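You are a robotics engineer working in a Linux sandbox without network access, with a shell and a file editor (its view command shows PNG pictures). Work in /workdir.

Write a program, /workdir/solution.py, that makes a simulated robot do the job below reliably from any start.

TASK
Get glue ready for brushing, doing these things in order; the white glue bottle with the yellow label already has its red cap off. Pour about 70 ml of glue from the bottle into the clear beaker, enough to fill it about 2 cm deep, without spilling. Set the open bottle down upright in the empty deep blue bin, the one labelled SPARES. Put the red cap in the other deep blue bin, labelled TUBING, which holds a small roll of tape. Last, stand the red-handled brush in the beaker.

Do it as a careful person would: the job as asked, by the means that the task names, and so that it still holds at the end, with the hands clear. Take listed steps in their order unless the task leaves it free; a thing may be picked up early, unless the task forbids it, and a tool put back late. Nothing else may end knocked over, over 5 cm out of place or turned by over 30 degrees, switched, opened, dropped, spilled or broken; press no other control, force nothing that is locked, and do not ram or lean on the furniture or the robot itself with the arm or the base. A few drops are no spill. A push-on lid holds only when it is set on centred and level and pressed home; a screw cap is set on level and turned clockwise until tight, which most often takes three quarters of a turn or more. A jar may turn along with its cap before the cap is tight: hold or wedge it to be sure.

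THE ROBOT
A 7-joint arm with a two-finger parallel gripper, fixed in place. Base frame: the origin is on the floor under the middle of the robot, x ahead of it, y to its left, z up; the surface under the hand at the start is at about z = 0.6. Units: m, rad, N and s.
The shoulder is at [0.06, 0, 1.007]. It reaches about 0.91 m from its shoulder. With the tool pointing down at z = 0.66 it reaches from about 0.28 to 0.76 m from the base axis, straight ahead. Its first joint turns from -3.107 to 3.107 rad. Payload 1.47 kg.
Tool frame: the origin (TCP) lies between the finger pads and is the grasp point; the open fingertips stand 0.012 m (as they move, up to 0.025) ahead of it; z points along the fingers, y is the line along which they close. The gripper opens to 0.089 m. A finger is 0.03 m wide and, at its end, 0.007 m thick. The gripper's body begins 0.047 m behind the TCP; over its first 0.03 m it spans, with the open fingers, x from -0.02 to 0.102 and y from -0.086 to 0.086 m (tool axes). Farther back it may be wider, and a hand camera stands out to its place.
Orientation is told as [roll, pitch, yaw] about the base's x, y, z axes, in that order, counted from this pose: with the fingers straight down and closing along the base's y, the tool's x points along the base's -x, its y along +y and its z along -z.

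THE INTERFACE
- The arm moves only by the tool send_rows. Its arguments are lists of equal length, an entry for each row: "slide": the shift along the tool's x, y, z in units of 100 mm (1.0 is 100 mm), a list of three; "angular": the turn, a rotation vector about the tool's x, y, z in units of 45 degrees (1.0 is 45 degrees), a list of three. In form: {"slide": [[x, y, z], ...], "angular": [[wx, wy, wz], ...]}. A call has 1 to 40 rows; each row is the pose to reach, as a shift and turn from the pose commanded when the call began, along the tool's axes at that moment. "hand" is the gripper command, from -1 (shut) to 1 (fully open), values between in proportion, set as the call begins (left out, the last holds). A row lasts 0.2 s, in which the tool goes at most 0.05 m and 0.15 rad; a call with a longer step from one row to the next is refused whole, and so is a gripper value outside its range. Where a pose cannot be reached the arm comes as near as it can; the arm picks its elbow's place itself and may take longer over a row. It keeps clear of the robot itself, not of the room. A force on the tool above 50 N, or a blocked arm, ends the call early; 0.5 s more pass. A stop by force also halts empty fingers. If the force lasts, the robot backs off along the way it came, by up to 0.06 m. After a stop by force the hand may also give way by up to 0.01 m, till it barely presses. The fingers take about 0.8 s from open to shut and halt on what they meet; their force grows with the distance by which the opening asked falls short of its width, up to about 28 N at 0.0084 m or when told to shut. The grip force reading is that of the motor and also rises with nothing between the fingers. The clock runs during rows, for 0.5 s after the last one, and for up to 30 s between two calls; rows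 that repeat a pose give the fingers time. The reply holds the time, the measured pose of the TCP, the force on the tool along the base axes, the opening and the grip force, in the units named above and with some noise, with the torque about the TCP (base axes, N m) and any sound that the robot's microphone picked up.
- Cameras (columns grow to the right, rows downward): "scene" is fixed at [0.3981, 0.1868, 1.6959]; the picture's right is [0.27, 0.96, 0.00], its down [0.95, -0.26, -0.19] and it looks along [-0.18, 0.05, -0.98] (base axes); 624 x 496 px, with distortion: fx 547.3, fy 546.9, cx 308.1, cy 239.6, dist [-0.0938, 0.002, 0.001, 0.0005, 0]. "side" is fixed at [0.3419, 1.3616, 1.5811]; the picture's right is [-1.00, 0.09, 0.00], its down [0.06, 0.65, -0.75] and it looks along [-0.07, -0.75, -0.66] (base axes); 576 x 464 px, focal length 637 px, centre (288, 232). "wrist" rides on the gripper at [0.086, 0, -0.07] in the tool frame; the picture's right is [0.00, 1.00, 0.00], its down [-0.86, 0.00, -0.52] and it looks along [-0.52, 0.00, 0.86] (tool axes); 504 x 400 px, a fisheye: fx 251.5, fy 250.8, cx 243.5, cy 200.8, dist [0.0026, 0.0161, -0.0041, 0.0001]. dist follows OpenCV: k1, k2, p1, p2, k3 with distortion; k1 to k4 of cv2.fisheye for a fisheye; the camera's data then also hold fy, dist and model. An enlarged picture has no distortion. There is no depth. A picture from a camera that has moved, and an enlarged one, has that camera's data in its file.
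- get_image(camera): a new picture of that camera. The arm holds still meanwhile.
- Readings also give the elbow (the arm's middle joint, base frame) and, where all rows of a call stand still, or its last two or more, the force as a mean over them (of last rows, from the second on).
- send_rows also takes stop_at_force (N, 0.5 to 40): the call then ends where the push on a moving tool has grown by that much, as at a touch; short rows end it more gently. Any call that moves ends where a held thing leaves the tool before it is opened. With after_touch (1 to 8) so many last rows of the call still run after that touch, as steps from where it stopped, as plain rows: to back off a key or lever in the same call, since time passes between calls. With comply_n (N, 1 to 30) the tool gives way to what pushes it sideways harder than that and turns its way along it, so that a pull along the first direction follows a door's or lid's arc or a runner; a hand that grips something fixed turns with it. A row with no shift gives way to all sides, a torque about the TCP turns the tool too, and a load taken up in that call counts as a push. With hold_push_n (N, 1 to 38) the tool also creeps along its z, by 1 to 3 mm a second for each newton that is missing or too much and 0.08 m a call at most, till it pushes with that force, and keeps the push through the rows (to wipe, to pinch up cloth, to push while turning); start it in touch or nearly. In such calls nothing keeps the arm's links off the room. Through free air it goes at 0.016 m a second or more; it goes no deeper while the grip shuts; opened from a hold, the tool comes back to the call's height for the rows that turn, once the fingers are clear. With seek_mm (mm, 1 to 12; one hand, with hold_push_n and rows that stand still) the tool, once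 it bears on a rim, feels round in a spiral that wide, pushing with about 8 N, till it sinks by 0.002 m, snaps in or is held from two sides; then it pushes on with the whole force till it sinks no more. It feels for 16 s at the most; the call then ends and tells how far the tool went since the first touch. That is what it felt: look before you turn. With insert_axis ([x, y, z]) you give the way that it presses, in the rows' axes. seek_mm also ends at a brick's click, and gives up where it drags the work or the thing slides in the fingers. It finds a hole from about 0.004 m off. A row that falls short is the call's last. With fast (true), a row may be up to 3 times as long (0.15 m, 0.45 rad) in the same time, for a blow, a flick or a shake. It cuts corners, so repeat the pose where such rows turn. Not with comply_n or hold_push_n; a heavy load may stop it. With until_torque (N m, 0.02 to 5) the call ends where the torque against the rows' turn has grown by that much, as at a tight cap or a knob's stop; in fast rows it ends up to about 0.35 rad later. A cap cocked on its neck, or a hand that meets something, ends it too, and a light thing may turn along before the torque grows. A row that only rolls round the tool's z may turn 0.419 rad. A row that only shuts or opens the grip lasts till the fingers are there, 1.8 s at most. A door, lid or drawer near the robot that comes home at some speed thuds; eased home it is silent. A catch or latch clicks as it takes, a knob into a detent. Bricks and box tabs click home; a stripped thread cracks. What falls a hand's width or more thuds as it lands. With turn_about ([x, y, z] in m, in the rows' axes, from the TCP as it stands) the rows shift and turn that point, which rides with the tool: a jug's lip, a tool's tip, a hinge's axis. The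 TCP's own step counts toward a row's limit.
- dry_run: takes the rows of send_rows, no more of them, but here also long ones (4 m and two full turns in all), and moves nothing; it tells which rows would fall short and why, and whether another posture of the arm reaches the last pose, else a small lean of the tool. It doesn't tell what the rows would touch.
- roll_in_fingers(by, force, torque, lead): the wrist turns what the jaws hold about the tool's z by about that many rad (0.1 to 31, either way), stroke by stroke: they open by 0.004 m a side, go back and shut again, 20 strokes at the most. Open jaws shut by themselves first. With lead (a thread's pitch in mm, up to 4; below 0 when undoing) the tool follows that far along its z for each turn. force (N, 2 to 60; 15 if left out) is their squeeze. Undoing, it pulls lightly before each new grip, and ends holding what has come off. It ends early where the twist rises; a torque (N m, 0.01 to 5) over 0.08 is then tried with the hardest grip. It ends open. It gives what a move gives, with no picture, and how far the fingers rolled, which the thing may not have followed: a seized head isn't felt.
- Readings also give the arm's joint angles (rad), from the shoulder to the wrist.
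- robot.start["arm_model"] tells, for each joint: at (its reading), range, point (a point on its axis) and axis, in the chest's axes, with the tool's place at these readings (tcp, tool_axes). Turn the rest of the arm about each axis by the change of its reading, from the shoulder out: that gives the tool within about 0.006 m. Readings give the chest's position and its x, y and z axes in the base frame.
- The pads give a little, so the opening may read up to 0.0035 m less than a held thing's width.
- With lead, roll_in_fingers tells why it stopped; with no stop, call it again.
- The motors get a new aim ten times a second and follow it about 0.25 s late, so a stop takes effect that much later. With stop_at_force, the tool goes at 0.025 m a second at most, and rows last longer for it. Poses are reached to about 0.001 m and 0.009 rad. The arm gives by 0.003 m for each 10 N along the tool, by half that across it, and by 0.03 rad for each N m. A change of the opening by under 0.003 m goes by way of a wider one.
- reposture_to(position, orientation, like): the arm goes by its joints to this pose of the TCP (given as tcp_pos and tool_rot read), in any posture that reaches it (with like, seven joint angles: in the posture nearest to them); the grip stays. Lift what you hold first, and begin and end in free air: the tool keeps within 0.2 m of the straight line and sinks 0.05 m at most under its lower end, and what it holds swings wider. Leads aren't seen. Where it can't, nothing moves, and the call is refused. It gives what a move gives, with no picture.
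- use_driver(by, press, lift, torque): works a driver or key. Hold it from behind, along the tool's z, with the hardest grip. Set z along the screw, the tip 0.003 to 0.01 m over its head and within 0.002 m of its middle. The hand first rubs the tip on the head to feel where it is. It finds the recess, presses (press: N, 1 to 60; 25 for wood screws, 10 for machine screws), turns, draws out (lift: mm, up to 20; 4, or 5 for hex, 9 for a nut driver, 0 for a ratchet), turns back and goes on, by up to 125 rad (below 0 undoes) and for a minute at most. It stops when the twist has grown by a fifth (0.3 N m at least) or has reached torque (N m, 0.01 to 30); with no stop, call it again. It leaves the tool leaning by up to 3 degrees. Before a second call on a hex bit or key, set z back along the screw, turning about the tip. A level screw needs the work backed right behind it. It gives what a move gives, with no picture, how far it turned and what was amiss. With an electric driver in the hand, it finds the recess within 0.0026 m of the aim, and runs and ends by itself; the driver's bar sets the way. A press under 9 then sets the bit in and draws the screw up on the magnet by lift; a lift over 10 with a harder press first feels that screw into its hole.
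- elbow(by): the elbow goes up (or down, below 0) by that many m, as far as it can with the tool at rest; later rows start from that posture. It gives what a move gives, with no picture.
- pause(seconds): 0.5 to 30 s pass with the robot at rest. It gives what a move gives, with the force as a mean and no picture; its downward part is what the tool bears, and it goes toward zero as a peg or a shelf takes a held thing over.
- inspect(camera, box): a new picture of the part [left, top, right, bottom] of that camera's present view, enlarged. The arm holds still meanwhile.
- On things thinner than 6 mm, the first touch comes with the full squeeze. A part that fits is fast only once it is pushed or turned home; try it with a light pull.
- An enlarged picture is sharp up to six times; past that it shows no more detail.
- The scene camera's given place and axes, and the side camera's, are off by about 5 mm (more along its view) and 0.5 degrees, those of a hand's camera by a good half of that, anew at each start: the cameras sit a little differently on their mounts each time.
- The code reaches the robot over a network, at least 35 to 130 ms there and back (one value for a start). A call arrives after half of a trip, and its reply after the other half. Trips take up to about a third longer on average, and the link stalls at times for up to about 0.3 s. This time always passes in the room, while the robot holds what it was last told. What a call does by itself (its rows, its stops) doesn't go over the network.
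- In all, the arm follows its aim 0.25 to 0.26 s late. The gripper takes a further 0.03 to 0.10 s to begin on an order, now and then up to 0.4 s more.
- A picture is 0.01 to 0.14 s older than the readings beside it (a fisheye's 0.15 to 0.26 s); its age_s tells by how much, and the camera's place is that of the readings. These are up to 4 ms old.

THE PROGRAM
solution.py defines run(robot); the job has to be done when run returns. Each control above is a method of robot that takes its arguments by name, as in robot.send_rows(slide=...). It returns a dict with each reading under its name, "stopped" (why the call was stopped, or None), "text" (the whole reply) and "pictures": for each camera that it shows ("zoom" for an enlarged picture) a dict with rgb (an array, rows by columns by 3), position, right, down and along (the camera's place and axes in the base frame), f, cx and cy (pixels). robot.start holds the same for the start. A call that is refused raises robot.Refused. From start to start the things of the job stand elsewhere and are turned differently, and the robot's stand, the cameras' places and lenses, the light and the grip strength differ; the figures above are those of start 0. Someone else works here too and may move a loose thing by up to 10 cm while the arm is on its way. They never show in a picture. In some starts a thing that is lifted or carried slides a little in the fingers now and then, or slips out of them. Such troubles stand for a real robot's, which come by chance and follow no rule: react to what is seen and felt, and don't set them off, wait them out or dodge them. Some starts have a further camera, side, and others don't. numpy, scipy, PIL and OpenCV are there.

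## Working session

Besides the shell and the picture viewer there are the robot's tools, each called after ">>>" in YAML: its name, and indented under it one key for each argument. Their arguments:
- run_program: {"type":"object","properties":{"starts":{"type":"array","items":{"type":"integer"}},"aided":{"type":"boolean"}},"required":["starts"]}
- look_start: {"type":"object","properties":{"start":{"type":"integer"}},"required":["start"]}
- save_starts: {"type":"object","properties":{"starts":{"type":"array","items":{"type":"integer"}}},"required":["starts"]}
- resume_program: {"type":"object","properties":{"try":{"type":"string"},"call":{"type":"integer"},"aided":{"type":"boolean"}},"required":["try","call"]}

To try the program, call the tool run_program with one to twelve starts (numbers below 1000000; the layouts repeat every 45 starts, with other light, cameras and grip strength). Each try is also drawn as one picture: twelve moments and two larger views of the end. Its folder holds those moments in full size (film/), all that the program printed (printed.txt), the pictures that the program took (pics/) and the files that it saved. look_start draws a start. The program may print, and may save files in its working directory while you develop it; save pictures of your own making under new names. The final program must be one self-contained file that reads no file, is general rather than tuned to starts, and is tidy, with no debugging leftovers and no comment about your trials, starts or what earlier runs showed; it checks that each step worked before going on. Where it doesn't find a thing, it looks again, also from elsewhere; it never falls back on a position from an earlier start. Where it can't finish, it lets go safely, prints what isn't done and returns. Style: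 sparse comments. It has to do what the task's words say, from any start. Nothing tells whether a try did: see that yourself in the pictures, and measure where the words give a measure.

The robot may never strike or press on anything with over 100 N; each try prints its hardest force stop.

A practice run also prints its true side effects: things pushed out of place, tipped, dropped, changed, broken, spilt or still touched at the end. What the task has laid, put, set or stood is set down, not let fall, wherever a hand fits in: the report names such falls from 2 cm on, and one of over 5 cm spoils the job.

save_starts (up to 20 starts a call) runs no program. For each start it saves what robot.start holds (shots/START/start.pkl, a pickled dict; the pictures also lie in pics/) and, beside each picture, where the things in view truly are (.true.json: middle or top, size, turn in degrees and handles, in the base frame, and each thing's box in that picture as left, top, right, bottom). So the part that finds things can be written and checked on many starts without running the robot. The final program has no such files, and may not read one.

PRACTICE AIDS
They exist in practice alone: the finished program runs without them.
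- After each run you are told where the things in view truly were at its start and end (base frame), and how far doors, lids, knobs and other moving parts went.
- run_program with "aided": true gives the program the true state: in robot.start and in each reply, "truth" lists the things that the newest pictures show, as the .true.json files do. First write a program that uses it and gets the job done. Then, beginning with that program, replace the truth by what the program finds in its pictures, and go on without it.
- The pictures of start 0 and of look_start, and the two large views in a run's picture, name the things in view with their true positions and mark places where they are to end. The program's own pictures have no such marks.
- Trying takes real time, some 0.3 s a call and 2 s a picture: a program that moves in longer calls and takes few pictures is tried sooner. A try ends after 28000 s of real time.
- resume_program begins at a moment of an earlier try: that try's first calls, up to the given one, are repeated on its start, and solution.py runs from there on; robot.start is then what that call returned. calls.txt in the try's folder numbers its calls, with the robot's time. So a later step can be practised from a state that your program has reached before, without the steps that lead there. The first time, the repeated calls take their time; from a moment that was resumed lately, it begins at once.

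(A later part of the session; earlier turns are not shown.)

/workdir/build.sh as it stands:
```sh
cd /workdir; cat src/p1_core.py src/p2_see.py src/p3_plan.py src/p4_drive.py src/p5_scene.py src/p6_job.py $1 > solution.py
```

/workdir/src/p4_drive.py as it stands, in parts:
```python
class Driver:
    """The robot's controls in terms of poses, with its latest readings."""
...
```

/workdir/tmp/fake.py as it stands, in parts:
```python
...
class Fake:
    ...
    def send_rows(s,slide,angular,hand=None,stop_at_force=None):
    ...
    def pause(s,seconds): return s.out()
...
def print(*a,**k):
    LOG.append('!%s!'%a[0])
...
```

```bash
cd /workdir; bash build.sh; awk 'length>120' solution.py | wc -l; grep -n -i "truth\|spy\|open(\|pickle" solution.py; python3 -m pyflakes solution.py 2>&1 | head; time OMP_NUM_THREADS=1 python3 tmp/fake.py '[4]' 2>&1 | tail -15; cp solution.py tmp/final_v1.py
```

```text
0
python3.13: No module named pyflakes
4 None(127,77,0.82) bott(32,95,0.47) bottle L25 T17 [  0 -35   0   0] beak(8,61,0.21) !Poured 80 ml by weight.! T3 spar(17,91,0.96) [2] cap(22,57,0.16) cap L0 tubi(8,66,0.63) brus(49,123,0.42) brush L24 [2] beak(123,64,0.44) !All four steps are done.! n100 t28
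real	0m28.857s
user	0m28.053s
sys	0m0.804s
```

>>> run_program:
  starts: [100,101,102,103,104,105,106,107,108,109,110,111]
  aided: false

```text
start 100: the program ran to its end; ended at 779 s after 298 calls; force stops 0; side effects: glue bottle/cap tipped; picture: runs/022_start100/film.png
truly, at the start (base frame, m): glue bottle middle [0.443, 0.473, 0.666], turned 158.0 degrees; lab beaker middle [0.337, 0.532, 0.647], turned -131.0 degrees; shelf bin top [0.165, 0.644, 0.604], turned 54.0 degrees; glue bottle cap middle [0.252, 0.243, 0.608], turned -135.0 degrees; shelf bin top [0.052, 0.495, 0.604], turned -135.0 degrees; glue brush middle [0.569, 0.501, 0.606], turned 116.0 degrees; tubing bin middle [0.052, 0.495, 0.662], turned -135.0 degrees; spares bin middle [0.165, 0.644, 0.662], turned 54.0 degrees
truly, at the end (base frame, m): glue bottle middle [0.181, 0.632, 0.67], turned -101.0 degrees; lab beaker middle [0.337, 0.533, 0.647], turned -132.0 degrees; shelf bin top [0.165, 0.644, 0.604], turned 54.0 degrees; glue bottle cap middle [0.05, 0.461, 0.612], turned -6.0 degrees; shelf bin top [0.052, 0.495, 0.604], turned -135.0 degrees; glue brush middle [0.327, 0.546, 0.678], turned -62.0 degrees; spares bin middle [0.165, 0.644, 0.662], turned 54.0 degrees; blue parts bin middle [0.331, 0.781, 0.637], turned -124.0 degrees; spanner middle [0.343, 0.772, 0.608], turned -47.0 degrees; tubing bin middle [0.052, 0.495, 0.662], turned -135.0 degrees; insulating tape middle [0.01, 0.537, 0.613], turned -135.0 degrees
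Trying again: something has moved at the beaker.
Poured 68 ml by weight.
Trying again: the cap slipped out of the fingers.
Trying again: the cap slipped out of the fingers.
Trying again: something has moved at the brush.
Trying again: the brush slipped out of the fingers.
Trying again: the fingers missed the brush.
All four steps are done.

start 101: the program ran to its end; ended at 486 s after 172 calls; force stops 0; side effects: none; picture: runs/022_start101/film.png
truly, at the start (base frame, m): glue bottle middle [0.426, 0.188, 0.666], turned -111.0 degrees; lab beaker middle [0.234, 0.323, 0.647], turned 56.0 degrees; shelf bin top [0.254, 0.582, 0.604], turned 62.0 degrees; glue bottle cap middle [0.305, 0.19, 0.608], turned -135.0 degrees; shelf bin top [0.105, 0.443, 0.604], turned -135.0 degrees; glue brush middle [0.58, 0.426, 0.606], turned -14.0 degrees; tubing bin middle [0.105, 0.443, 0.662], turned -135.0 degrees; spares bin middle [0.254, 0.582, 0.662], turned 62.0 degrees; insulating tape middle [0.062, 0.485, 0.613], turned -135.0 degrees
truly, at the end (base frame, m): glue bottle middle [0.27, 0.574, 0.67], turned 11.0 degrees; lab beaker middle [0.234, 0.323, 0.647], turned 56.0 degrees; shelf bin top [0.254, 0.582, 0.604], turned 62.0 degrees; glue bottle cap middle [0.093, 0.399, 0.612], turned -80.0 degrees; shelf bin top [0.105, 0.443, 0.604], turned -135.0 degrees; glue brush middle [0.219, 0.329, 0.678], turned -16.0 degrees; tubing bin middle [0.105, 0.443, 0.662], turned -135.0 degrees; insulating tape middle [0.062, 0.485, 0.613], turned -135.0 degrees; spares bin middle [0.254, 0.582, 0.662], turned 62.0 degrees
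Poured 71 ml by weight.
Trying again: something has moved at the brush.
All four steps are done.

start 102: the program ran to its end; ended at 471 s after 210 calls; force stops 0; side effects: none; picture: runs/022_start102/film.png
truly, at the start (base frame, m): glue bottle middle [0.343, -0.085, 0.666], turned -52.0 degrees; lab beaker middle [0.318, 0.127, 0.647], turned 103.0 degrees; shelf bin top [0.507, 0.364, 0.604], turned 180.0 degrees; glue bottle cap middle [0.3, 0.044, 0.608], turned 180.0 degrees; shelf bin top [0.337, 0.364, 0.604], turned 180.0 degrees; glue brush middle [0.786, -0.091, 0.606], turned 54.0 degrees; tubing bin middle [0.337, 0.364, 0.662], turned 180.0 degrees; insulating tape middle [0.337, 0.424, 0.613], turned 180.0 degrees; maroon dust sheet middle [0.246, 0.551, 0.67]; spares bin middle [0.507, 0.364, 0.662], turned 180.0 degrees
truly, at the end (base frame, m): glue bottle middle [0.539, 0.325, 0.67], turned 175.0 degrees; lab beaker middle [0.318, 0.127, 0.647], turned 103.0 degrees; shelf bin top [0.507, 0.364, 0.604], turned -180.0 degrees; glue bottle cap middle [0.299, 0.342, 0.612], turned -121.0 degrees; shelf bin top [0.337, 0.364, 0.604], turned 180.0 degrees; glue brush middle [0.317, 0.146, 0.678], turned -85.0 degrees; tubing bin middle [0.337, 0.364, 0.662], turned 180.0 degrees; spares bin middle [0.507, 0.364, 0.662], turned -180.0 degrees; insulating tape middle [0.337, 0.424, 0.613], turned 180.0 degrees
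Poured 65 ml by weight.
All four steps are done.

start 103: the program ran to its end; ended at 445 s after 175 calls; force stops 0; side effects: none; picture: runs/022_start103/film.png
truly, at the start (base frame, m): glue bottle middle [0.3, 0.282, 0.666], turned -62.0 degrees; lab beaker middle [0.47, 0.404, 0.647], turned -166.0 degrees; shelf bin top [0.307, 0.64, 0.604], turned 46.0 degrees; glue bottle cap middle [0.389, 0.177, 0.608], turned -135.0 degrees; shelf bin top [0.189, 0.429, 0.604], turned -135.0 degrees; glue brush middle [0.652, 0.57, 0.606], turned -157.0 degrees; tubing bin middle [0.189, 0.429, 0.662], turned -135.0 degrees; insulating tape middle [0.146, 0.472, 0.613], turned -135.0 degrees; spares bin middle [0.307, 0.64, 0.662], turned 46.0 degrees
truly, at the end (base frame, m): glue bottle middle [0.324, 0.628, 0.67], turned -158.0 degrees; lab beaker middle [0.47, 0.405, 0.647], turned -166.0 degrees; shelf bin top [0.307, 0.64, 0.604], turned 46.0 degrees; glue bottle cap middle [0.219, 0.433, 0.612], turned -1.0 degrees; shelf bin top [0.189, 0.429, 0.604], turned -135.0 degrees; glue brush middle [0.457, 0.417, 0.678], turned -47.0 degrees; tubing bin middle [0.189, 0.429, 0.662], turned -135.0 degrees; spares bin middle [0.307, 0.64, 0.662], turned 46.0 degrees; blue parts bin middle [0.467, 0.715, 0.637], turned -124.0 degrees; spanner middle [0.48, 0.706, 0.608], turned -47.0 degrees; insulating tape middle [0.146, 0.472, 0.613], turned -135.0 degrees
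Poured 69 ml by weight.
All four steps are done.

start 104: the program ran to its end; ended at 478 s after 173 calls; force stops 0; side effects: none; picture: runs/022_start104/film.png
truly, at the start (base frame, m): glue bottle middle [0.262, 0.373, 0.666], turned 41.0 degrees; lab beaker middle [0.542, 0.53, 0.647], turned -8.0 degrees; shelf bin top [0.2, 0.588, 0.604], turned -135.0 degrees; glue bottle cap middle [0.28, 0.215, 0.608], turned -135.0 degrees; shelf bin top [0.08, 0.467, 0.604], turned -135.0 degrees; glue brush middle [0.423, 0.31, 0.606], turned 45.0 degrees
truly, at the end (base frame, m): glue bottle middle [0.197, 0.61, 0.67], turned -32.0 degrees; lab beaker middle [0.542, 0.53, 0.647], turned -8.0 degrees; shelf bin top [0.2, 0.588, 0.604], turned -135.0 degrees; glue bottle cap middle [0.07, 0.423, 0.612], turned -31.0 degrees; shelf bin top [0.08, 0.467, 0.604], turned -135.0 degrees; glue brush middle [0.556, 0.542, 0.678], turned -133.0 degrees; spanner middle [0.37, 0.745, 0.608], turned -47.0 degrees; blue parts bin middle [0.358, 0.754, 0.637], turned -124.0 degrees; spares bin middle [0.2, 0.588, 0.662], turned -135.0 degrees
Poured 69 ml by weight.
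All four steps are done.

start 105: the program ran to its end; ended at 503 s after 213 calls; force stops 0; side effects: none; picture: runs/022_start105/film.png
truly, at the start (base frame, m): glue bottle middle [0.329, 0.289, 0.666], turned -166.0 degrees; lab beaker middle [0.551, 0.34, 0.647], turned -40.0 degrees; shelf bin top [0.32, 0.538, 0.604], turned -135.0 degrees; glue bottle cap middle [0.4, 0.166, 0.608], turned -135.0 degrees; shelf bin top [0.2, 0.418, 0.604], turned -135.0 degrees; glue brush middle [0.626, 0.484, 0.606], turned -43.0 degrees
truly, at the end (base frame, m): glue bottle middle [0.3, 0.547, 0.67], turned -100.0 degrees; lab beaker middle [0.551, 0.34, 0.647], turned -40.0 degrees; shelf bin top [0.32, 0.538, 0.604], turned -135.0 degrees; glue bottle cap middle [0.197, 0.383, 0.612], turned -80.0 degrees; shelf bin top [0.2, 0.418, 0.604], turned -135.0 degrees; glue brush middle [0.565, 0.349, 0.678], turned -140.0 degrees; spares bin middle [0.32, 0.538, 0.662], turned -135.0 degrees; tubing bin middle [0.2, 0.418, 0.662], turned -135.0 degrees; spanner middle [0.491, 0.695, 0.608], turned -47.0 degrees
Poured 67 ml by weight.
Trying again: the fingers missed the brush.
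Trying again: the brush slipped out of the fingers.
All four steps are done.

start 106: the program ran to its end; ended at 426 s after 174 calls; force stops 0; side effects: none; picture: runs/022_start106/film.png
truly, at the start (base frame, m): glue bottle middle [0.346, 0.329, 0.666], turned -132.0 degrees; lab beaker middle [0.272, 0.427, 0.647], turned 63.0 degrees; shelf bin top [0.129, 0.607, 0.604], turned 39.0 degrees; glue bottle cap middle [0.264, 0.165, 0.608], turned -135.0 degrees; shelf bin top [0.064, 0.417, 0.604], turned -135.0 degrees; glue brush middle [0.474, 0.442, 0.606], turned 142.0 degrees
truly, at the end (base frame, m): glue bottle middle [0.157, 0.576, 0.67], turned -64.0 degrees; lab beaker middle [0.272, 0.427, 0.647], turned 63.0 degrees; shelf bin top [0.129, 0.607, 0.604], turned 39.0 degrees; glue bottle cap middle [0.059, 0.378, 0.612], turned -161.0 degrees; shelf bin top [0.064, 0.417, 0.604], turned -135.0 degrees; glue brush middle [0.258, 0.437, 0.678], turned -30.0 degrees; tubing bin middle [0.064, 0.417, 0.662], turned -135.0 degrees; spares bin middle [0.129, 0.607, 0.662], turned 39.0 degrees; insulating tape middle [0.021, 0.46, 0.613], turned -135.0 degrees; blue parts bin middle [0.342, 0.703, 0.637], turned -124.0 degrees; spanner middle [0.354, 0.694, 0.608], turned -47.0 degrees
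Poured 71 ml by weight.
All four steps are done.

start 107: the program ran to its end; ended at 450 s after 189 calls; force stops 0; side effects: none; picture: runs/022_start107/film.png
truly, at the start (base frame, m): glue bottle middle [0.431, 0.284, 0.666], turned 88.0 degrees; lab beaker middle [0.544, 0.342, 0.647], turned 60.0 degrees; shelf bin top [0.183, 0.605, 0.604], turned -135.0 degrees; glue bottle cap middle [0.263, 0.232, 0.608], turned -135.0 degrees; shelf bin top [0.063, 0.484, 0.604], turned -135.0 degrees; glue brush middle [0.586, 0.544, 0.606], turned -175.0 degrees
truly, at the end (base frame, m): glue bottle middle [0.162, 0.611, 0.67], turned -157.0 degrees; lab beaker middle [0.544, 0.341, 0.647], turned 60.0 degrees; glue bottle cap middle [0.06, 0.447, 0.612], turned 50.0 degrees; shelf bin top [0.063, 0.484, 0.604], turned -135.0 degrees; glue brush middle [0.557, 0.331, 0.678], turned 138.0 degrees
Poured 69 ml by weight.
All four steps are done.

start 108: the program ran to its end; ended at 488 s after 206 calls; force stops 0; side effects: none; picture: runs/022_start108/film.png
truly, at the start (base frame, m): glue bottle middle [0.332, 0.038, 0.666], turned 88.0 degrees; lab beaker middle [0.448, -0.135, 0.647], turned 164.0 degrees; shelf bin top [0.507, 0.299, 0.604], turned 180.0 degrees; glue bottle cap middle [0.3, -0.021, 0.608], turned 180.0 degrees; shelf bin top [0.337, 0.299, 0.604], turned 180.0 degrees; glue brush middle [0.608, 0.116, 0.606], turned 174.0 degrees; tubing bin middle [0.337, 0.299, 0.662], turned 180.0 degrees; spares bin middle [0.507, 0.299, 0.662], turned 180.0 degrees; insulating tape middle [0.337, 0.359, 0.613], turned 180.0 degrees; maroon dust sheet middle [0.247, 0.501, 0.67]
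truly, at the end (base frame, m): glue bottle middle [0.515, 0.321, 0.67], turned -13.0 degrees; lab beaker middle [0.448, -0.135, 0.647], turned 164.0 degrees; shelf bin top [0.507, 0.299, 0.604], turned 180.0 degrees; glue bottle cap middle [0.298, 0.276, 0.612], turned -90.0 degrees; shelf bin top [0.337, 0.299, 0.604], turned 180.0 degrees; glue brush middle [0.44, -0.15, 0.678], turned 71.0 degrees
Poured 65 ml by weight.
Trying again: the fingers missed the brush.
Trying again: the fingers missed the brush.
Trying again: something has moved at the brush.
All four steps are done.

start 109: the program ran to its end; ended at 526 s after 191 calls; force stops 0; side effects: none; picture: runs/022_start109/film.png
truly, at the start (base frame, m): glue bottle middle [0.251, 0.349, 0.666], turned -28.0 degrees; lab beaker middle [0.626, 0.468, 0.647], turned -95.0 degrees; shelf bin top [0.216, 0.607, 0.604], turned -146.0 degrees; glue bottle cap middle [0.251, 0.244, 0.608], turned -135.0 degrees; shelf bin top [0.051, 0.496, 0.604], turned -135.0 degrees; glue brush middle [0.503, 0.345, 0.606], turned -111.0 degrees; tubing bin middle [0.051, 0.496, 0.662], turned -135.0 degrees; insulating tape middle [0.008, 0.539, 0.613], turned -135.0 degrees; maroon dust sheet middle [-0.18, 0.599, 0.67]
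truly, at the end (base frame, m): glue bottle middle [0.199, 0.619, 0.67], turned 10.0 degrees; lab beaker middle [0.626, 0.468, 0.647], turned -95.0 degrees; shelf bin top [0.216, 0.607, 0.604], turned -146.0 degrees; glue bottle cap middle [0.048, 0.461, 0.612], turned 41.0 degrees; shelf bin top [0.051, 0.496, 0.604], turned -135.0 degrees; glue brush middle [0.643, 0.469, 0.678], turned -171.0 degrees
Poured 81 ml by weight.
All four steps are done.

start 110: the program ran to its end; ended at 442 s after 182 calls; force stops 0; side effects: none; picture: runs/022_start110/film.png
truly, at the start (base frame, m): glue bottle middle [0.397, 0.18, 0.666], turned 101.0 degrees; lab beaker middle [0.455, 0.524, 0.647], turned -67.0 degrees; shelf bin top [0.205, 0.583, 0.604], turned -135.0 degrees; glue bottle cap middle [0.285, 0.21, 0.608], turned -135.0 degrees; shelf bin top [0.085, 0.462, 0.604], turned -135.0 degrees; glue brush middle [0.594, 0.457, 0.606], turned 4.0 degrees; tubing bin middle [0.085, 0.462, 0.662], turned -135.0 degrees; maroon dust sheet middle [-0.109, 0.529, 0.67]; insulating tape middle [0.042, 0.505, 0.613], turned -135.0 degrees
truly, at the end (base frame, m): glue bottle middle [0.196, 0.575, 0.67], turned -156.0 degrees; lab beaker middle [0.455, 0.524, 0.647], turned -67.0 degrees; shelf bin top [0.205, 0.583, 0.604], turned -135.0 degrees; glue bottle cap middle [0.081, 0.427, 0.612], turned 70.0 degrees; shelf bin top [0.085, 0.462, 0.604], turned -135.0 degrees; glue brush middle [0.449, 0.539, 0.677], turned -67.0 degrees; spares bin middle [0.205, 0.583, 0.662], turned -135.0 degrees; blue parts bin middle [0.363, 0.748, 0.637], turned -124.0 degrees; spanner middle [0.376, 0.739, 0.608], turned -47.0 degrees; tubing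 bin middle [0.085, 0.462, 0.662], turned -135.0 degrees
Poured 68 ml by weight.
Trying again: something has moved at the brush.
All four steps are done.

start 111: the program ran to its end; ended at 515 s after 176 calls; force stops 0; side effects: none; picture: runs/022_start111/film.png
truly, at the start (base frame, m): glue bottle middle [0.412, 0.197, 0.666], turned 66.0 degrees; lab beaker middle [0.478, 0.303, 0.647], turned -178.0 degrees; shelf bin top [0.245, 0.484, 0.604], turned 38.0 degrees; glue bottle cap middle [0.322, 0.102, 0.608], turned -135.0 degrees; shelf bin top [0.122, 0.354, 0.604], turned -135.0 degrees; glue brush middle [0.607, 0.429, 0.606], turned 58.0 degrees
truly, at the end (base frame, m): glue bottle middle [0.265, 0.473, 0.67], turned 172.0 degrees; lab beaker middle [0.478, 0.303, 0.647], turned -178.0 degrees; shelf bin top [0.245, 0.484, 0.604], turned 38.0 degrees; glue bottle cap middle [0.113, 0.309, 0.612], turned -39.0 degrees; shelf bin top [0.122, 0.354, 0.604], turned -135.0 degrees; glue brush middle [0.483, 0.319, 0.678], turned -114.0 degrees; spares bin middle [0.245, 0.484, 0.662], turned 38.0 degrees; spanner middle [0.413, 0.631, 0.608], turned -47.0 degrees; tubing bin middle [0.122, 0.354, 0.662], turned -135.0 degrees; blue parts bin middle [0.401, 0.64, 0.637], turned -124.0 degrees
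Poured 75 ml by weight.
All four steps are done.
```

View /workdir/runs/022_start100/film.png

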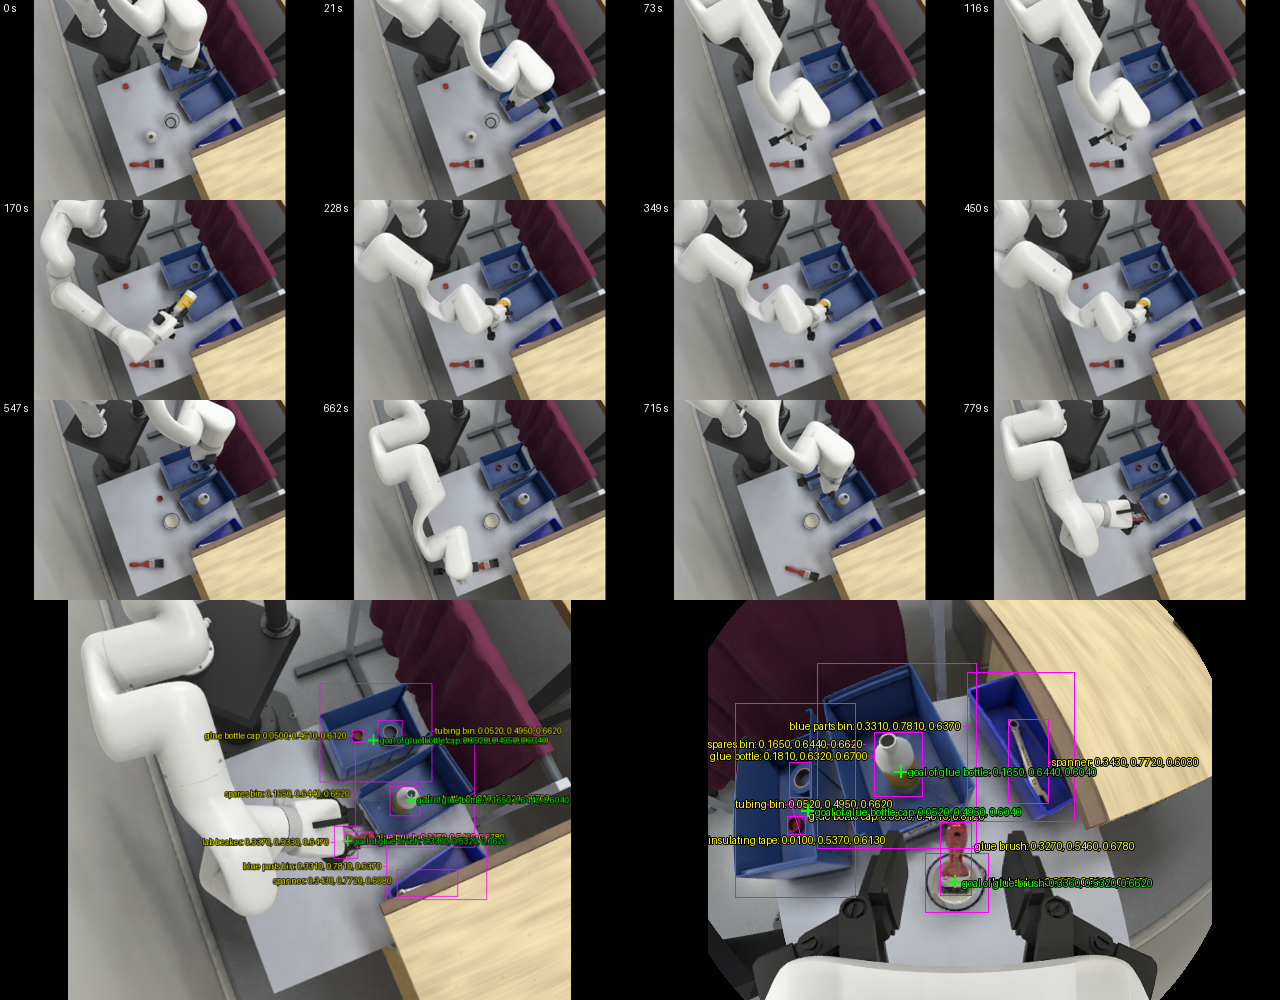

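```bash
cd /workdir; ls runs/022_start100 runs/022_start100/film; ls runs/022_start100/pics | wc -l; cat runs/022_start100/printed.txt; head -c 1500 runs/022_start100/calls.txt
```

```text
runs/022_start100:
calls.txt
film
film.png
pics
printed.txt
solution.py

runs/022_start100/film:
00_0s.png
01_21s.png
02_73s.png
03_116s.png
04_170s.png
05_228s.png
06_349s.png
07_450s.png
08_547s.png
09_662s.png
10_715s.png
11_779s.png
172
Trying again: something has moved at the beaker.
Poured 68 ml by weight.
Trying again: the cap slipped out of the fingers.
Trying again: the cap slipped out of the fingers.
Trying again: something has moved at the brush.
Trying again: the brush slipped out of the fingers.
Trying again: the fingers missed the brush.
All four steps are done.
1 0.4 s get_image
2 0.8 s get_image
3 2.9 s get_image
4 6.6 s get_image
5 9.3 s reposture_to
6 10.4 s reposture_to
7 10.6 s get_image
8 14.7 s get_image
9 16.6 s reposture_to
10 18.0 s reposture_to
11 19.4 s reposture_to
12 20.9 s reposture_to
13 22.3 s reposture_to
14 23.7 s reposture_to
15 23.8 s get_image
16 27.6 s get_image
17 29.4 s reposture_to
18 30.7 s reposture_to
19 32.0 s reposture_to
20 32.1 s get_image
21 34.1 s get_image
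22 46.3 s send_rows
23 48.1 s reposture_to
24 48.2 s get_image
25 49.4 s send_rows
26 52.4 s send_rows
27 52.5 s get_image
28 53.7 s send_rows
29 57.5 s send_rows
30 57.6 s get_image
31 59.5 s send_rows
32 59.6 s get_image
33 62.2 s send_rows
34 62.3 s get_image
35 73.2 s pause
36 83.8 s pause
37 94.4 s pause
38 105.0 s pause
39 115.6 s pause
40 126.2 s pause
41 129.1 s reposture_to
42 130.3 s reposture_to
43 130.4 s get_image
44 134.1 s send_rows
45 138.7 s send_rows
46 138.8 s get_image
47 140.5 s send_rows
48 143.2 s reposture_to
49 144.6 s reposture_to
50 144.7 s get_image
51 147.8 s send_rows
52 152.4 s send_rows
53 152.5 s get_image
54 155.2 s send_rows
55 155.3 s get_image
56 157.2 s send_rows
57 160.8 s pause
58 162.0 s send_rows
59 165.6 s pause
60 166.8 s send_rows
61 170.4 s pause
62 171.5 s send_rows
63 175.1 s pause
64 176.1 s send_rows
65 179.7 s pause
66 185.5 s send_rows
67 196.1 s pause
68 206.7 s pause
69 217.3 s pause
70 227.9 s pause
71 238.5 s pause
72 249.1 s pause
73 252.1 s send_rows
74 252.2 s get_image
75 255.0 s send_r
```

```bash
cd /workdir; grep -c "cap slipped" runs/*/printed.txt | grep -v ":0"; echo; grep -c "missed the brush" runs/*/printed.txt | grep -v ":0"; echo; ls runs | wc -l; cat tmp/h.py; cat tmp/t20.py; cat exp/spy.py; cat exp/resume.py; cat tmp/sheet2.py
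```

```text
runs/008_start13/printed.txt:1
runs/011_start4/printed.txt:1
runs/019_start22/printed.txt:1
runs/022_start100/printed.txt:2

runs/007_start24/printed.txt:1
runs/008_start2/printed.txt:6
runs/008_start26/printed.txt:5
runs/008_start35/printed.txt:6
runs/011_start5/printed.txt:2
runs/022_start100/printed.txt:1
runs/022_start105/printed.txt:1
runs/022_start108/printed.txt:2

80
import sys,time,pickle,glob,types,os,warnings
exec(''.join(open('/workdir/src/'+f).read() for f in ['p1_core.py','p2_see.py','p3_plan.py','p4_drive.py','p5_scene.py']))
np.set_printoptions(precision=1,suppress=True,linewidth=200)
NAMES=dict(bottle='glue bottle',beaker='lab beaker',cap='glue bottle cap',brush='glue brush')
def runs(pat): return [os.path.basename(os.path.dirname(p)) for p in sorted(glob.glob('/workdir/runs/%s*/log.pkl'%pat))]
RUNS=runs('00[78]')
def load(run):
    L=pickle.load(open(f'/workdir/runs/{run}/log.pkl','rb'));S=[l for l in L if l['kind']=='start'][0];K=[l for l in L if l['kind']=='look']
    arm=Arm(S['start'])
    for k in K:
        k['picture']['rgb']=cv2.imdecode(k['picture']['rgb'],1)
        k['driver']=types.SimpleNamespace(pose=k['pose'],q=k['q'],gap=k['gap'],arm=arm,picture=lambda c,k=k:k['picture'])
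        k['true']={n:t for n,m in NAMES.items() for t in k.get('truth') or [] if t['name']==m}
    casts={k['camera']:colour_cast(k['picture']) for k in K[:2]}
    k=[k for k in K if k['camera']=='wrist'][0];casts['seat']=find_seat(View(k['picture'],casts['wrist']),k['pose'])
    return S,K,casts,0
def view_of(k,casts,shift=0,hide=True):
    s=Scene.__new__(Scene);s.driver,s.casts,s.held,s.grasp=k['driver'],casts,k['held'],k['grasp']
    s.seat=casts['seat']
    return s._view(k['camera'],k['picture'],hide)
import pickle,glob,os,numpy as np,sys
NAMES=dict(bottle='glue bottle',beaker='lab beaker',cap='glue bottle cap',brush='glue brush')
for p in sorted(glob.glob('runs/%s*/log.pkl'%sys.argv[1])):
    L=pickle.load(open(p,'rb'));last=None;t=0;o=[];h0=None
    if not isinstance(L[0],dict): continue
    for l in L:
        if l['kind']=='call':
            t=l['reply'].get('time',t)
            if h0 and l['reply'].get('finger_gap',1)<.007: o.append('LOST %s t%.0f'%(h0,t));h0=None
        if l['kind']!='look' or 'pose' not in l: continue
        h=h0=l['held']
        if not h: last=None;continue
        x=[x for x in l.get('truth') or [] if x['name']==NAMES[h]]
        if not x: continue
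        c=(np.linalg.inv(l['pose'])@[*x[0]['centre'],1])[:3]
        if last is not None and np.linalg.norm(c-last)>.003: o.append('%s t%.0f %s'%(h,t,((c-last)*1000).round().astype(int)))
        last=c
    print(p[5:-8],*o[:9],sep=' | ')


import pickle, time
LOG = []
NAMES = dict(bottle='glue bottle', beaker='lab beaker', cap='glue bottle cap', brush='glue brush')
_look, _locate = Scene.look, Scene.locate_table


def look(s, camera, names=SIGNS):
    _look(s, camera, names)
    k = next(l for l in LOG[::-1] if l['kind'] == 'look'); n = sum(l['kind'] == 'look' for l in LOG) - 1
    k.update(held=s.held, grasp=s.grasp, places=dict(s.places), shifts=dict(s.shifts), missing=set(s.missing), slide=s.slide, names=list(names),
             pose=s.driver.pose, q=s.driver.q, gap=s.driver.gap, errors=dict(s.errors), sightings=dict(s.sightings), stands=s.brush_stands)


def locate(s):
    _locate(s)
    LOG.append(dict(kind='start', start={k: v for k, v in s.driver.robot.start.items() if k != 'pictures'}, table=s.table))
    for k in LOG:
        if k['kind'] == 'look':
            k.update(held=None, grasp=None, places={}, shifts={}, missing=set(), slide=None, names=[], pose=s.driver.pose, q=s.driver.q, gap=s.driver.gap)


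Scene.look, Scene.locate_table = look, locate


class Spy:
    def __init__(s, robot): s.r = robot; s.start = robot.start; s.Refused = robot.Refused
    def __getattr__(s, name):
        def call(**k):
            try: o = getattr(s.r, name)(**k)
            except s.Refused as e:
                print('REFUSED', name, str(e)[:80]); raise
            if (o.get('stopped') and 'as was asked' not in o['stopped']) or 'out of reach' in o['text'] or 'sound' in o:
                print('  ', name, o.get('time'), o.get('stopped'), o.get('force'), o.get('sound'))
            LOG.append(dict(kind='call', real=time.time(), name=name, args=k, reply={a: b for a, b in o.items() if a not in ('pictures', 'truth')}))
            if name == 'get_image':
                p = dict(o['pictures'][k['camera']]); p['rgb'] = cv2.imencode('.png', p['rgb'])[1]
                LOG.append(dict(kind='look', camera=k['camera'], picture=p, truth=o.get('truth')))
            return o
        return call


def run(robot):
    try: Job(Spy(robot)).do()
    finally: pickle.dump(LOG, open('log.pkl', 'wb'))


import pickle, types
def resumed(robot, run, call):
    L = pickle.load(open(f'/workdir/runs/{run}/log.pkl', 'rb')); n = 0; K = []
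    S = [l for l in L if l['kind'] == 'start'][0]
    for l in L:
        n += l['kind'] == 'call'
        if n > call: break
        if l['kind'] == 'look': K.append(l)
    pics = {k['camera']: dict(k['picture'], rgb=cv2.imdecode(k['picture']['rgb'], 1)) for k in K[:2]}
    class R:
        start = {**S['start'], **{k: v for k, v in robot.start.items() if k in ('tcp_pos', 'tool_rot', 'joint angles', 'finger_gap')}, 'pictures': pics}
        def __getattr__(s, name): return getattr(robot, name)
    job = Job(R()); s = job.scene; k = K[-1]
    s.table = S['table']; s.places.update(k['places']); s.errors.update(k['errors']); s.sightings.update(k['sightings'])
    return job
import sys,pickle,cv2,numpy as np
items=eval(sys.argv[1]);n=int(sys.argv[2]);w=int(sys.argv[3]) if len(sys.argv)>3 else 378
ims=[];cache={}
for run,i in items:
    if run not in cache: cache[run]=[l for l in pickle.load(open(f'/workdir/runs/{run}/log.pkl','rb')) if l['kind']=='look']
    im=cv2.imdecode(cache[run][i]['picture']['rgb'],1);im=cv2.resize(im,(w,w*400//504),interpolation=cv2.INTER_AREA);cv2.putText(im,f'{run[9:]}:{i}',(5,18),0,.6,(255,255,0),2);ims.append(im)
while len(ims)%n: ims.append(0*ims[0])
cv2.imwrite('/workdir/tmp/m.png',np.vstack([np.hstack(ims[k:k+n]) for k in range(0,len(ims),n)])[...,::-1])
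```

```bash
cd /workdir; sed -n '110,210p' runs/022_start108/calls.txt | tr '\n' ';'; ls runs/022_start108/pics | tr '\n' ' '; cat runs/022_start108/pics/$(ls runs/022_start108/pics | grep json | tail -1)
```

```text
110 326.8 s get_image;111 328.7 s reposture_to;112 329.9 s reposture_to;113 329.9 s get_image;114 332.5 s send_rows;115 339.1 s send_rows;116 339.1 s get_image;117 340.3 s send_rows;118 344.1 s send_rows;119 344.1 s get_image;120 346.1 s send_rows;121 348.2 s send_rows;122 350.4 s send_rows;123 350.4 s get_image;124 352.4 s get_image;125 354.9 s reposture_to;126 356.4 s reposture_to;127 357.8 s reposture_to;128 359.2 s reposture_to;129 359.2 s get_image;130 360.5 s get_image;131 363.9 s send_rows;132 365.6 s reposture_to;133 366.9 s reposture_to;134 368.2 s reposture_to;135 369.6 s reposture_to;136 369.7 s get_image;137 371.4 s send_rows;138 378.0 s send_rows;139 378.0 s get_image;140 379.1 s send_rows;141 382.9 s send_rows;142 382.9 s get_image;143 384.9 s send_rows;144 387.1 s send_rows;145 389.2 s send_rows;146 389.3 s get_image;147 391.3 s get_image;148 393.8 s reposture_to;149 395.1 s reposture_to;150 396.4 s reposture_to;151 397.7 s reposture_to;152 397.7 s get_image;153 398.8 s get_image;154 402.0 s send_rows;155 403.8 s reposture_to;156 405.1 s reposture_to;157 406.4 s reposture_to;158 407.6 s reposture_to;159 407.6 s get_image;160 409.3 s send_rows;161 415.9 s send_rows;162 415.9 s get_image;163 417.1 s send_rows;164 420.9 s send_rows;165 420.9 s get_image;166 423.3 s send_rows;167 423.3 s get_image;168 424.6 s get_image;169 427.2 s reposture_to;170 428.5 s reposture_to;171 429.7 s reposture_to;172 431.0 s reposture_to;173 431.1 s get_image;174 432.6 s get_image;175 435.6 s send_rows;176 439.5 s reposture_to;177 440.9 s reposture_to;178 442.3 s reposture_to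;179 443.7 s reposture_to;180 443.8 s get_image;181 445.9 s send_rows;182 452.2 s send_rows;183 452.3 s get_image;184 453.5 s send_rows;185 457.5 s send_rows;186 457.5 s get_image;187 459.3 s send_rows;188 459.4 s get_image;189 461.7 s send_rows;190 461.7 s get_image;191 465.1 s reposture_to;192 466.5 s reposture_to;193 467.9 s reposture_to;194 469.3 s reposture_to;195 469.4 s get_image;196 470.7 s send_rows;197 474.0 s send_rows;198 474.0 s get_image;199 475.4 s send_rows;200 480.2 s send_rows;201 483.4 s send_rows;202 484.9 s send_rows;203 486.3 s send_rows;204 486.3 s get_image;205 488.4 s send_rows;000_scene.json 000_scene.png 000_side.json 000_side.png 000_wrist.json 000_wrist.png 001_scene.json 001_scene.png 002_wrist.json 002_wrist.png 003_wrist.json 003_wrist.png 004_scene.json 004_scene.png 006_wrist.json 006_wrist.png 007_scene.json 007_scene.png 015_wrist.json 015_wrist.png 016_scene.json 016_scene.png 025_wrist.json 025_wrist.png 029_wrist.json 029_wrist.png 032_wrist.json 032_wrist.png 035_wrist.json 035_wrist.png 037_wrist.json 037_wrist.png 061_wrist.json 061_wrist.png 065_wrist.json 065_wrist.png 067_wrist.json 067_wrist.png 095_wrist.json 095_wrist.png 100_wrist.json 100_wrist.png 103_wrist.json 103_wrist.png 110_wrist.json 110_wrist.png 113_wrist.json 113_wrist.png 116_wrist.json 116_wrist.png 118_wrist.json 118_wrist.png 121_wrist.json 121_wrist.png 125_wrist.json 125_wrist.png 132_wrist.json 132_wrist.png 136_wrist.json 136_wrist.png 139_wrist.json 139_wrist.png 143_wrist.json 143_wrist.png 146_wrist.json 146_wrist.png 151_wrist.json 151_wrist.png 152_scene.json 152_scene.png 157_wrist.json 157_wrist.png 158_scene.json 158_scene.png 164_wrist.json 164_wrist.png 167_wrist.json 167_wrist.png 171_wrist.json 171_wrist.png 175_wrist.json 175_wrist.png 176_scene.json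 176_scene.png 181_wrist.json 181_wrist.png 182_scene.json 182_scene.png 188_wrist.json 188_wrist.png 191_wrist.json 191_wrist.png 195_wrist.json 195_wrist.png 197_wrist.json 197_wrist.png 198_scene.json 198_scene.png 203_wrist.json 203_wrist.png 204_scene.json 204_scene.png 210_wrist.json 210_wrist.png 213_wrist.json 213_wrist.png 217_wrist.json 217_wrist.png 219_wrist.json 219_wrist.png 221_wrist.json 221_wrist.png 226_wrist.json 226_wrist.png 229_wrist.json 229_wrist.png 236_wrist.json 236_wrist.png {"position": [0.4481, -0.1371, 0.9124], "right": [-0.9378, 0.3472, 0.0049], "down": [0.3228, 0.8771, -0.3557], "along": [-0.1278, -0.332, -0.9346], "f": 251.5, "cx": 243.5, "cy": 200.8, "fy": 250.8, "dist": [0.0026, 0.0161, -0.0041, 0.0001], "model": "fisheye", "age_s": 0.251}
```

```bash
cd /workdir; cat > tmp/sh3.py <<'EOF'
import sys,cv2,numpy as np,glob
items=eval(sys.argv[1]);n=int(sys.argv[2]);w=int(sys.argv[3]) if len(sys.argv)>3 else 378
ims=[]
for run,i in items:
    f=glob.glob(f'/workdir/runs/{run}/pics/{i:03d}_*.png')[0]
    im=cv2.resize(cv2.imread(f),(w,w*400//504),interpolation=cv2.INTER_AREA);cv2.putText(im,f'{run[9:]}:{i}',(5,18),0,.6,(0,255,255),2);ims.append(im)
while len(ims)%n: ims.append(0*ims[0])
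cv2.imwrite('/workdir/tmp/m.png',np.vstack([np.hstack(ims[k:k+n]) for k in range(0,len(ims),n)]))
EOF
python3 tmp/sh3.py "[('022_start108',i) for i in (139,143,146,151,152,164,167,171,175,188,191,195,197,210,213,217,219,221)]" 4 378
```

```text
(no output)
```

View /workdir/tmp/m.png

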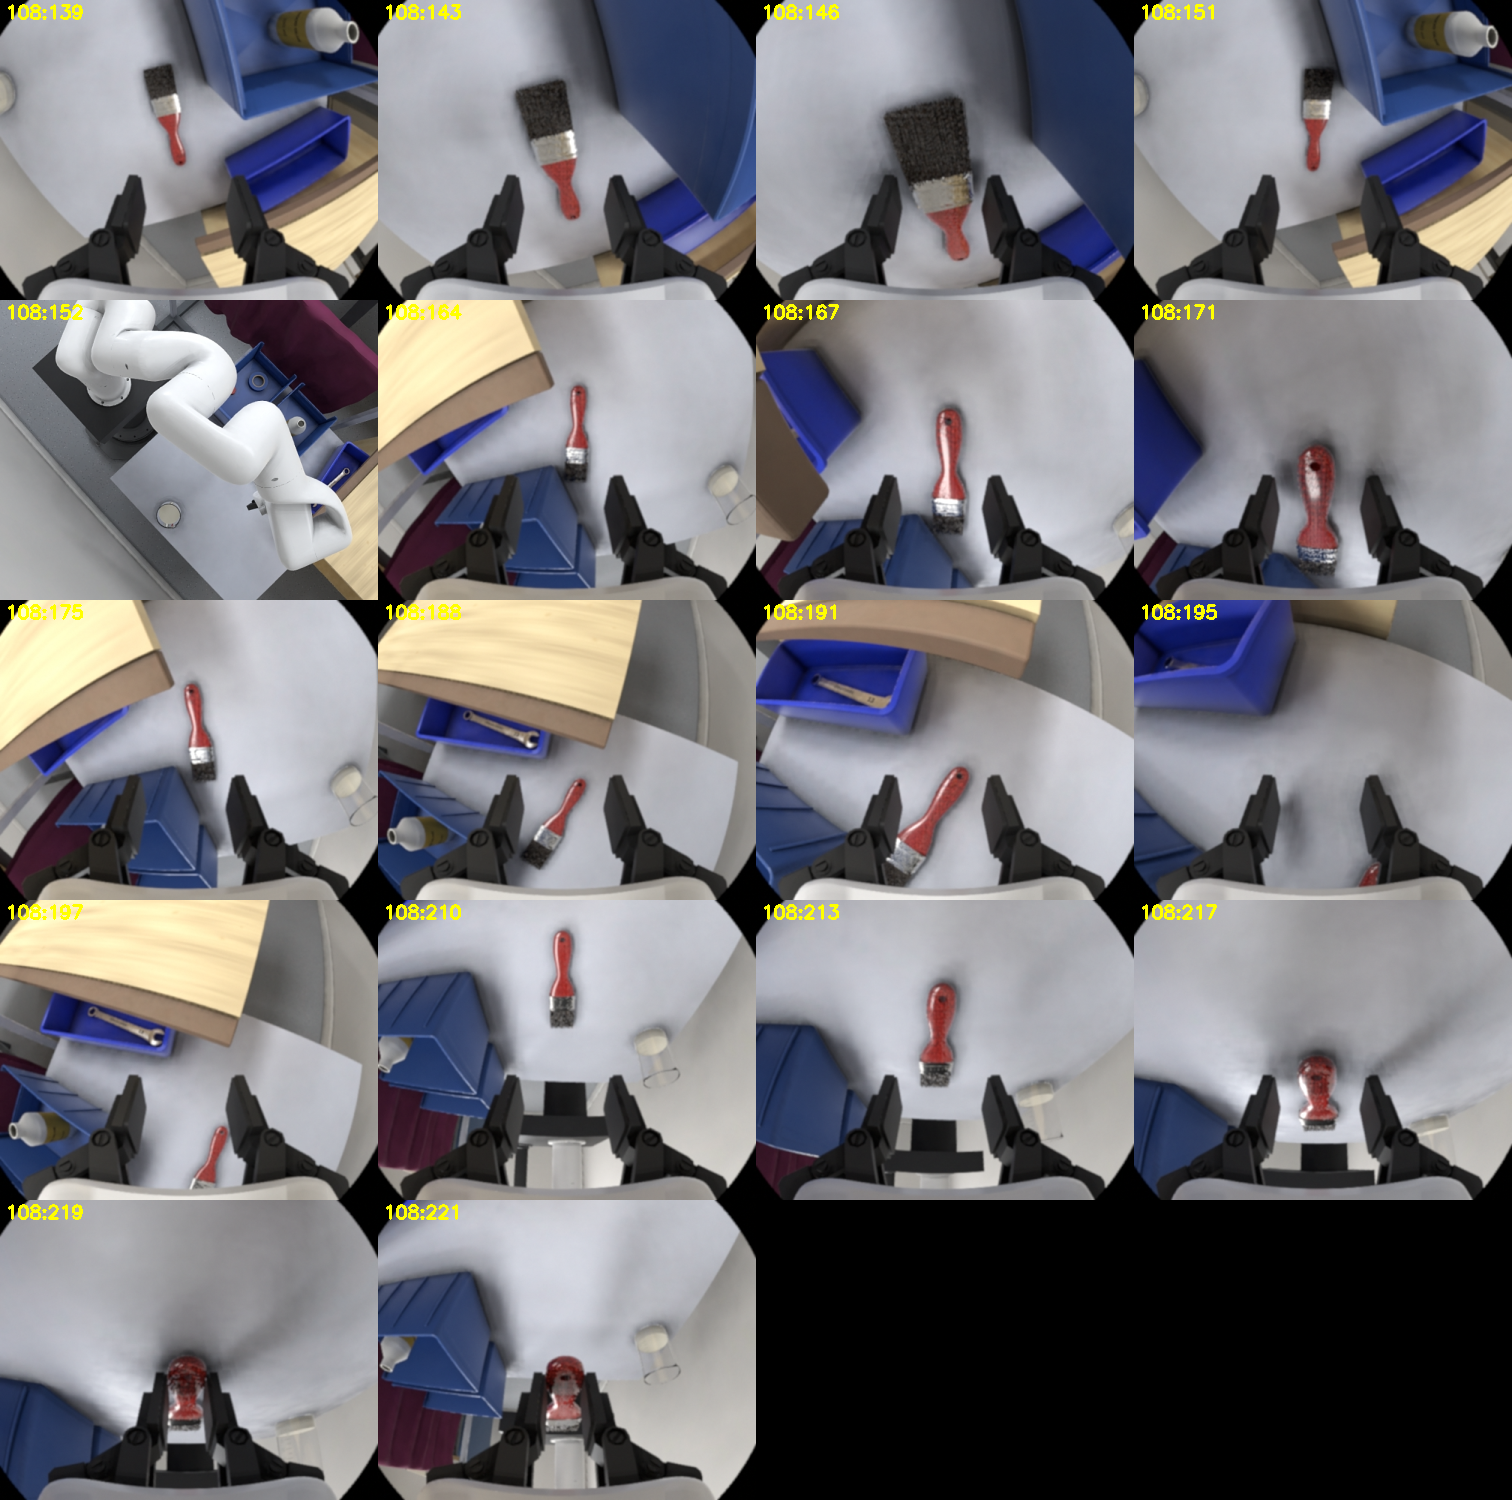

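```bash
cd /workdir; cat > exp/gap.py <<'EOF'


def run(robot):
    d = Driver(robot)
    print(d.pose.round(4), d.gap)
    still = [[0.0, 0.0, 0.0]] * 3
    r = robot.send_rows(slide=still, angular=still, hand=-1.0)
    print(r['text'])
    print([t for t in r.get('truth', []) if 'brush' in t['name']])
    r = robot.pause(seconds=1.0)
    print(r['finger_gap'], r['force'], r['tcp_pos'])
    r = robot.get_image(camera='wrist')
    print([t for t in r.get('truth', []) if 'brush' in t['name']])
EOF
bash build.sh exp/gap.py
```

```text
(no output)
```

>>> resume_program:
  try: "022_start108"
  call: 119
  aided: true

```text
start 108: the program ran to its end; ended at 349 s after 3 calls; force stops 0; side effects: glue brush is still touched; picture: runs/023_start108/film.png
truly, at the start (base frame, m): glue bottle middle [0.332, 0.038, 0.666], turned 88.0 degrees; lab beaker middle [0.448, -0.135, 0.647], turned 164.0 degrees; shelf bin top [0.507, 0.299, 0.604], turned 180.0 degrees; glue bottle cap middle [0.3, -0.021, 0.608], turned 180.0 degrees; shelf bin top [0.337, 0.299, 0.604], turned 180.0 degrees; glue brush middle [0.608, 0.116, 0.606], turned 174.0 degrees; tubing bin middle [0.337, 0.299, 0.662], turned 180.0 degrees; spares bin middle [0.507, 0.299, 0.662], turned 180.0 degrees; insulating tape middle [0.337, 0.359, 0.613], turned 180.0 degrees; maroon dust sheet middle [0.247, 0.501, 0.67]
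truly, at the end (base frame, m): glue bottle middle [0.515, 0.321, 0.67], turned -13.0 degrees; lab beaker middle [0.448, -0.135, 0.647], turned 164.0 degrees; shelf bin top [0.507, 0.299, 0.604], turned 180.0 degrees; glue bottle cap middle [0.298, 0.276, 0.612], turned -90.0 degrees; shelf bin top [0.337, 0.299, 0.604], turned 180.0 degrees; glue brush middle [0.612, 0.125, 0.606], turned 163.0 degrees; spares bin middle [0.507, 0.299, 0.662], turned 180.0 degrees; spanner middle [0.738, 0.289, 0.608], turned -92.0 degrees; blue parts bin middle [0.736, 0.304, 0.637], turned -169.0 degrees; tubing bin middle [0.337, 0.299, 0.662], turned 180.0 degrees; insulating tape middle [0.337, 0.359, 0.613], turned 180.0 degrees
[[-0.9562  0.2899  0.0398  0.584 ]
 [ 0.2927  0.9464  0.1369  0.1143]
 [ 0.002   0.1425 -0.9898  0.6304]
 [ 0.      0.      0.      1.    ]] 0.0541
time: 347.6
tcp_pos: [0.5851, 0.114, 0.6352]
tool_rot: [0.143, 0.0, -0.297]
force: [-0.1, -0.7, 9.9]
mean force: [-0.09, -0.61, 7.0]
wrist_torque: [0.07, 0.06, 0.02]
finger_gap: 0.0
gripper_force: 21.7
joint angles: [0.398, 1.274, -0.56, 1.175, -2.241, -0.892, -0.11]
elbow: [0.3406, 0.0877, 1.0492]
joints allow a turn about the tool's z of: [3.316, -3.316]
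chest position: [-0.0003, 0.0001, 1.007]
chest axes: [[1.0, 0.0, 0.0002], [0.0, 1.0, 0.0], [-0.0002, 0.0, 1.0]]
[{'name': 'glue brush', 'centre': [0.612, 0.125, 0.606], 'size': [0.165, 0.038, 0.012], 'yaw': 163.0, 'tilt': 0, 'foot_top_z': [0.6, 0.613], 'handles': [[0.658, 0.111, 0.606]]}]
0.0 [-0.4, -1.0, 8.8] [0.5851, 0.114, 0.6352]
[{'name': 'glue brush', 'centre': [0.612, 0.125, 0.606], 'size': [0.165, 0.038, 0.012], 'yaw': 163.0, 'tilt': 0, 'foot_top_z': [0.6, 0.613], 'handles': [[0.658, 0.111, 0.606]]}]
```

>>> resume_program:
  try: "022_start108"
  call: 142
  aided: true

```text
start 108: the program ran to its end; ended at 387 s after 3 calls; force stops 0; side effects: glue brush is still touched; picture: runs/024_start108/film.png
truly, at the start (base frame, m): glue bottle middle [0.332, 0.038, 0.666], turned 88.0 degrees; lab beaker middle [0.448, -0.135, 0.647], turned 164.0 degrees; shelf bin top [0.507, 0.299, 0.604], turned 180.0 degrees; glue bottle cap middle [0.3, -0.021, 0.608], turned 180.0 degrees; shelf bin top [0.337, 0.299, 0.604], turned 180.0 degrees; glue brush middle [0.608, 0.116, 0.606], turned 174.0 degrees; tubing bin middle [0.337, 0.299, 0.662], turned 180.0 degrees; spares bin middle [0.507, 0.299, 0.662], turned 180.0 degrees; insulating tape middle [0.337, 0.359, 0.613], turned 180.0 degrees; maroon dust sheet middle [0.247, 0.501, 0.67]
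truly, at the end (base frame, m): glue bottle middle [0.515, 0.321, 0.67], turned -13.0 degrees; lab beaker middle [0.448, -0.135, 0.647], turned 164.0 degrees; shelf bin top [0.507, 0.299, 0.604], turned 180.0 degrees; glue bottle cap middle [0.298, 0.276, 0.612], turned -90.0 degrees; shelf bin top [0.337, 0.299, 0.604], turned 180.0 degrees; glue brush middle [0.614, 0.131, 0.607], turned 164.0 degrees; spanner middle [0.738, 0.289, 0.608], turned -92.0 degrees; blue parts bin middle [0.736, 0.304, 0.637], turned -169.0 degrees; spares bin middle [0.507, 0.299, 0.662], turned 180.0 degrees; tubing bin middle [0.337, 0.299, 0.662], turned 180.0 degrees; insulating tape middle [0.337, 0.359, 0.613], turned 180.0 degrees
[[ 0.9325 -0.3581  0.0478  0.662 ]
 [-0.3612 -0.9235  0.129   0.1047]
 [-0.002  -0.1376 -0.9905  0.6298]
 [ 0.      0.      0.      1.    ]] 0.0545
time: 385.3
tcp_pos: [0.6643, 0.1049, 0.6342]
tool_rot: [-0.143, 0.004, 2.772]
force: [1.2, 0.2, 6.3]
mean force: [0.47, -0.08, 4.01]
wrist_torque: [0.07, 0.0, 0.01]
finger_gap: 0.0
gripper_force: 21.3
joint angles: [0.113, 0.99, 0.04, 1.595, 0.19, 0.492, 0.34]
elbow: [0.332, 0.0333, 1.1241]
joints allow a turn about the tool's z of: [3.142, -4.014]
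chest position: [-0.0002, 0.0001, 1.007]
chest axes: [[1.0, 0.0, 0.0001], [0.0, 1.0, 0.0], [-0.0001, 0.0, 1.0]]
[{'name': 'glue brush', 'centre': [0.614, 0.131, 0.607], 'size': [0.165, 0.038, 0.012], 'yaw': 164.0, 'tilt': 2, 'foot_top_z': [0.599, 0.614], 'handles': [[0.66, 0.118, 0.606]]}]
0.0 [0.4, -0.2, 5.7] [0.6643, 0.1048, 0.6341]
[{'name': 'glue brush', 'centre': [0.614, 0.131, 0.607], 'size': [0.165, 0.038, 0.012], 'yaw': 164.0, 'tilt': 2, 'foot_top_z': [0.599, 0.614], 'handles': [[0.66, 0.118, 0.606]]}]
```

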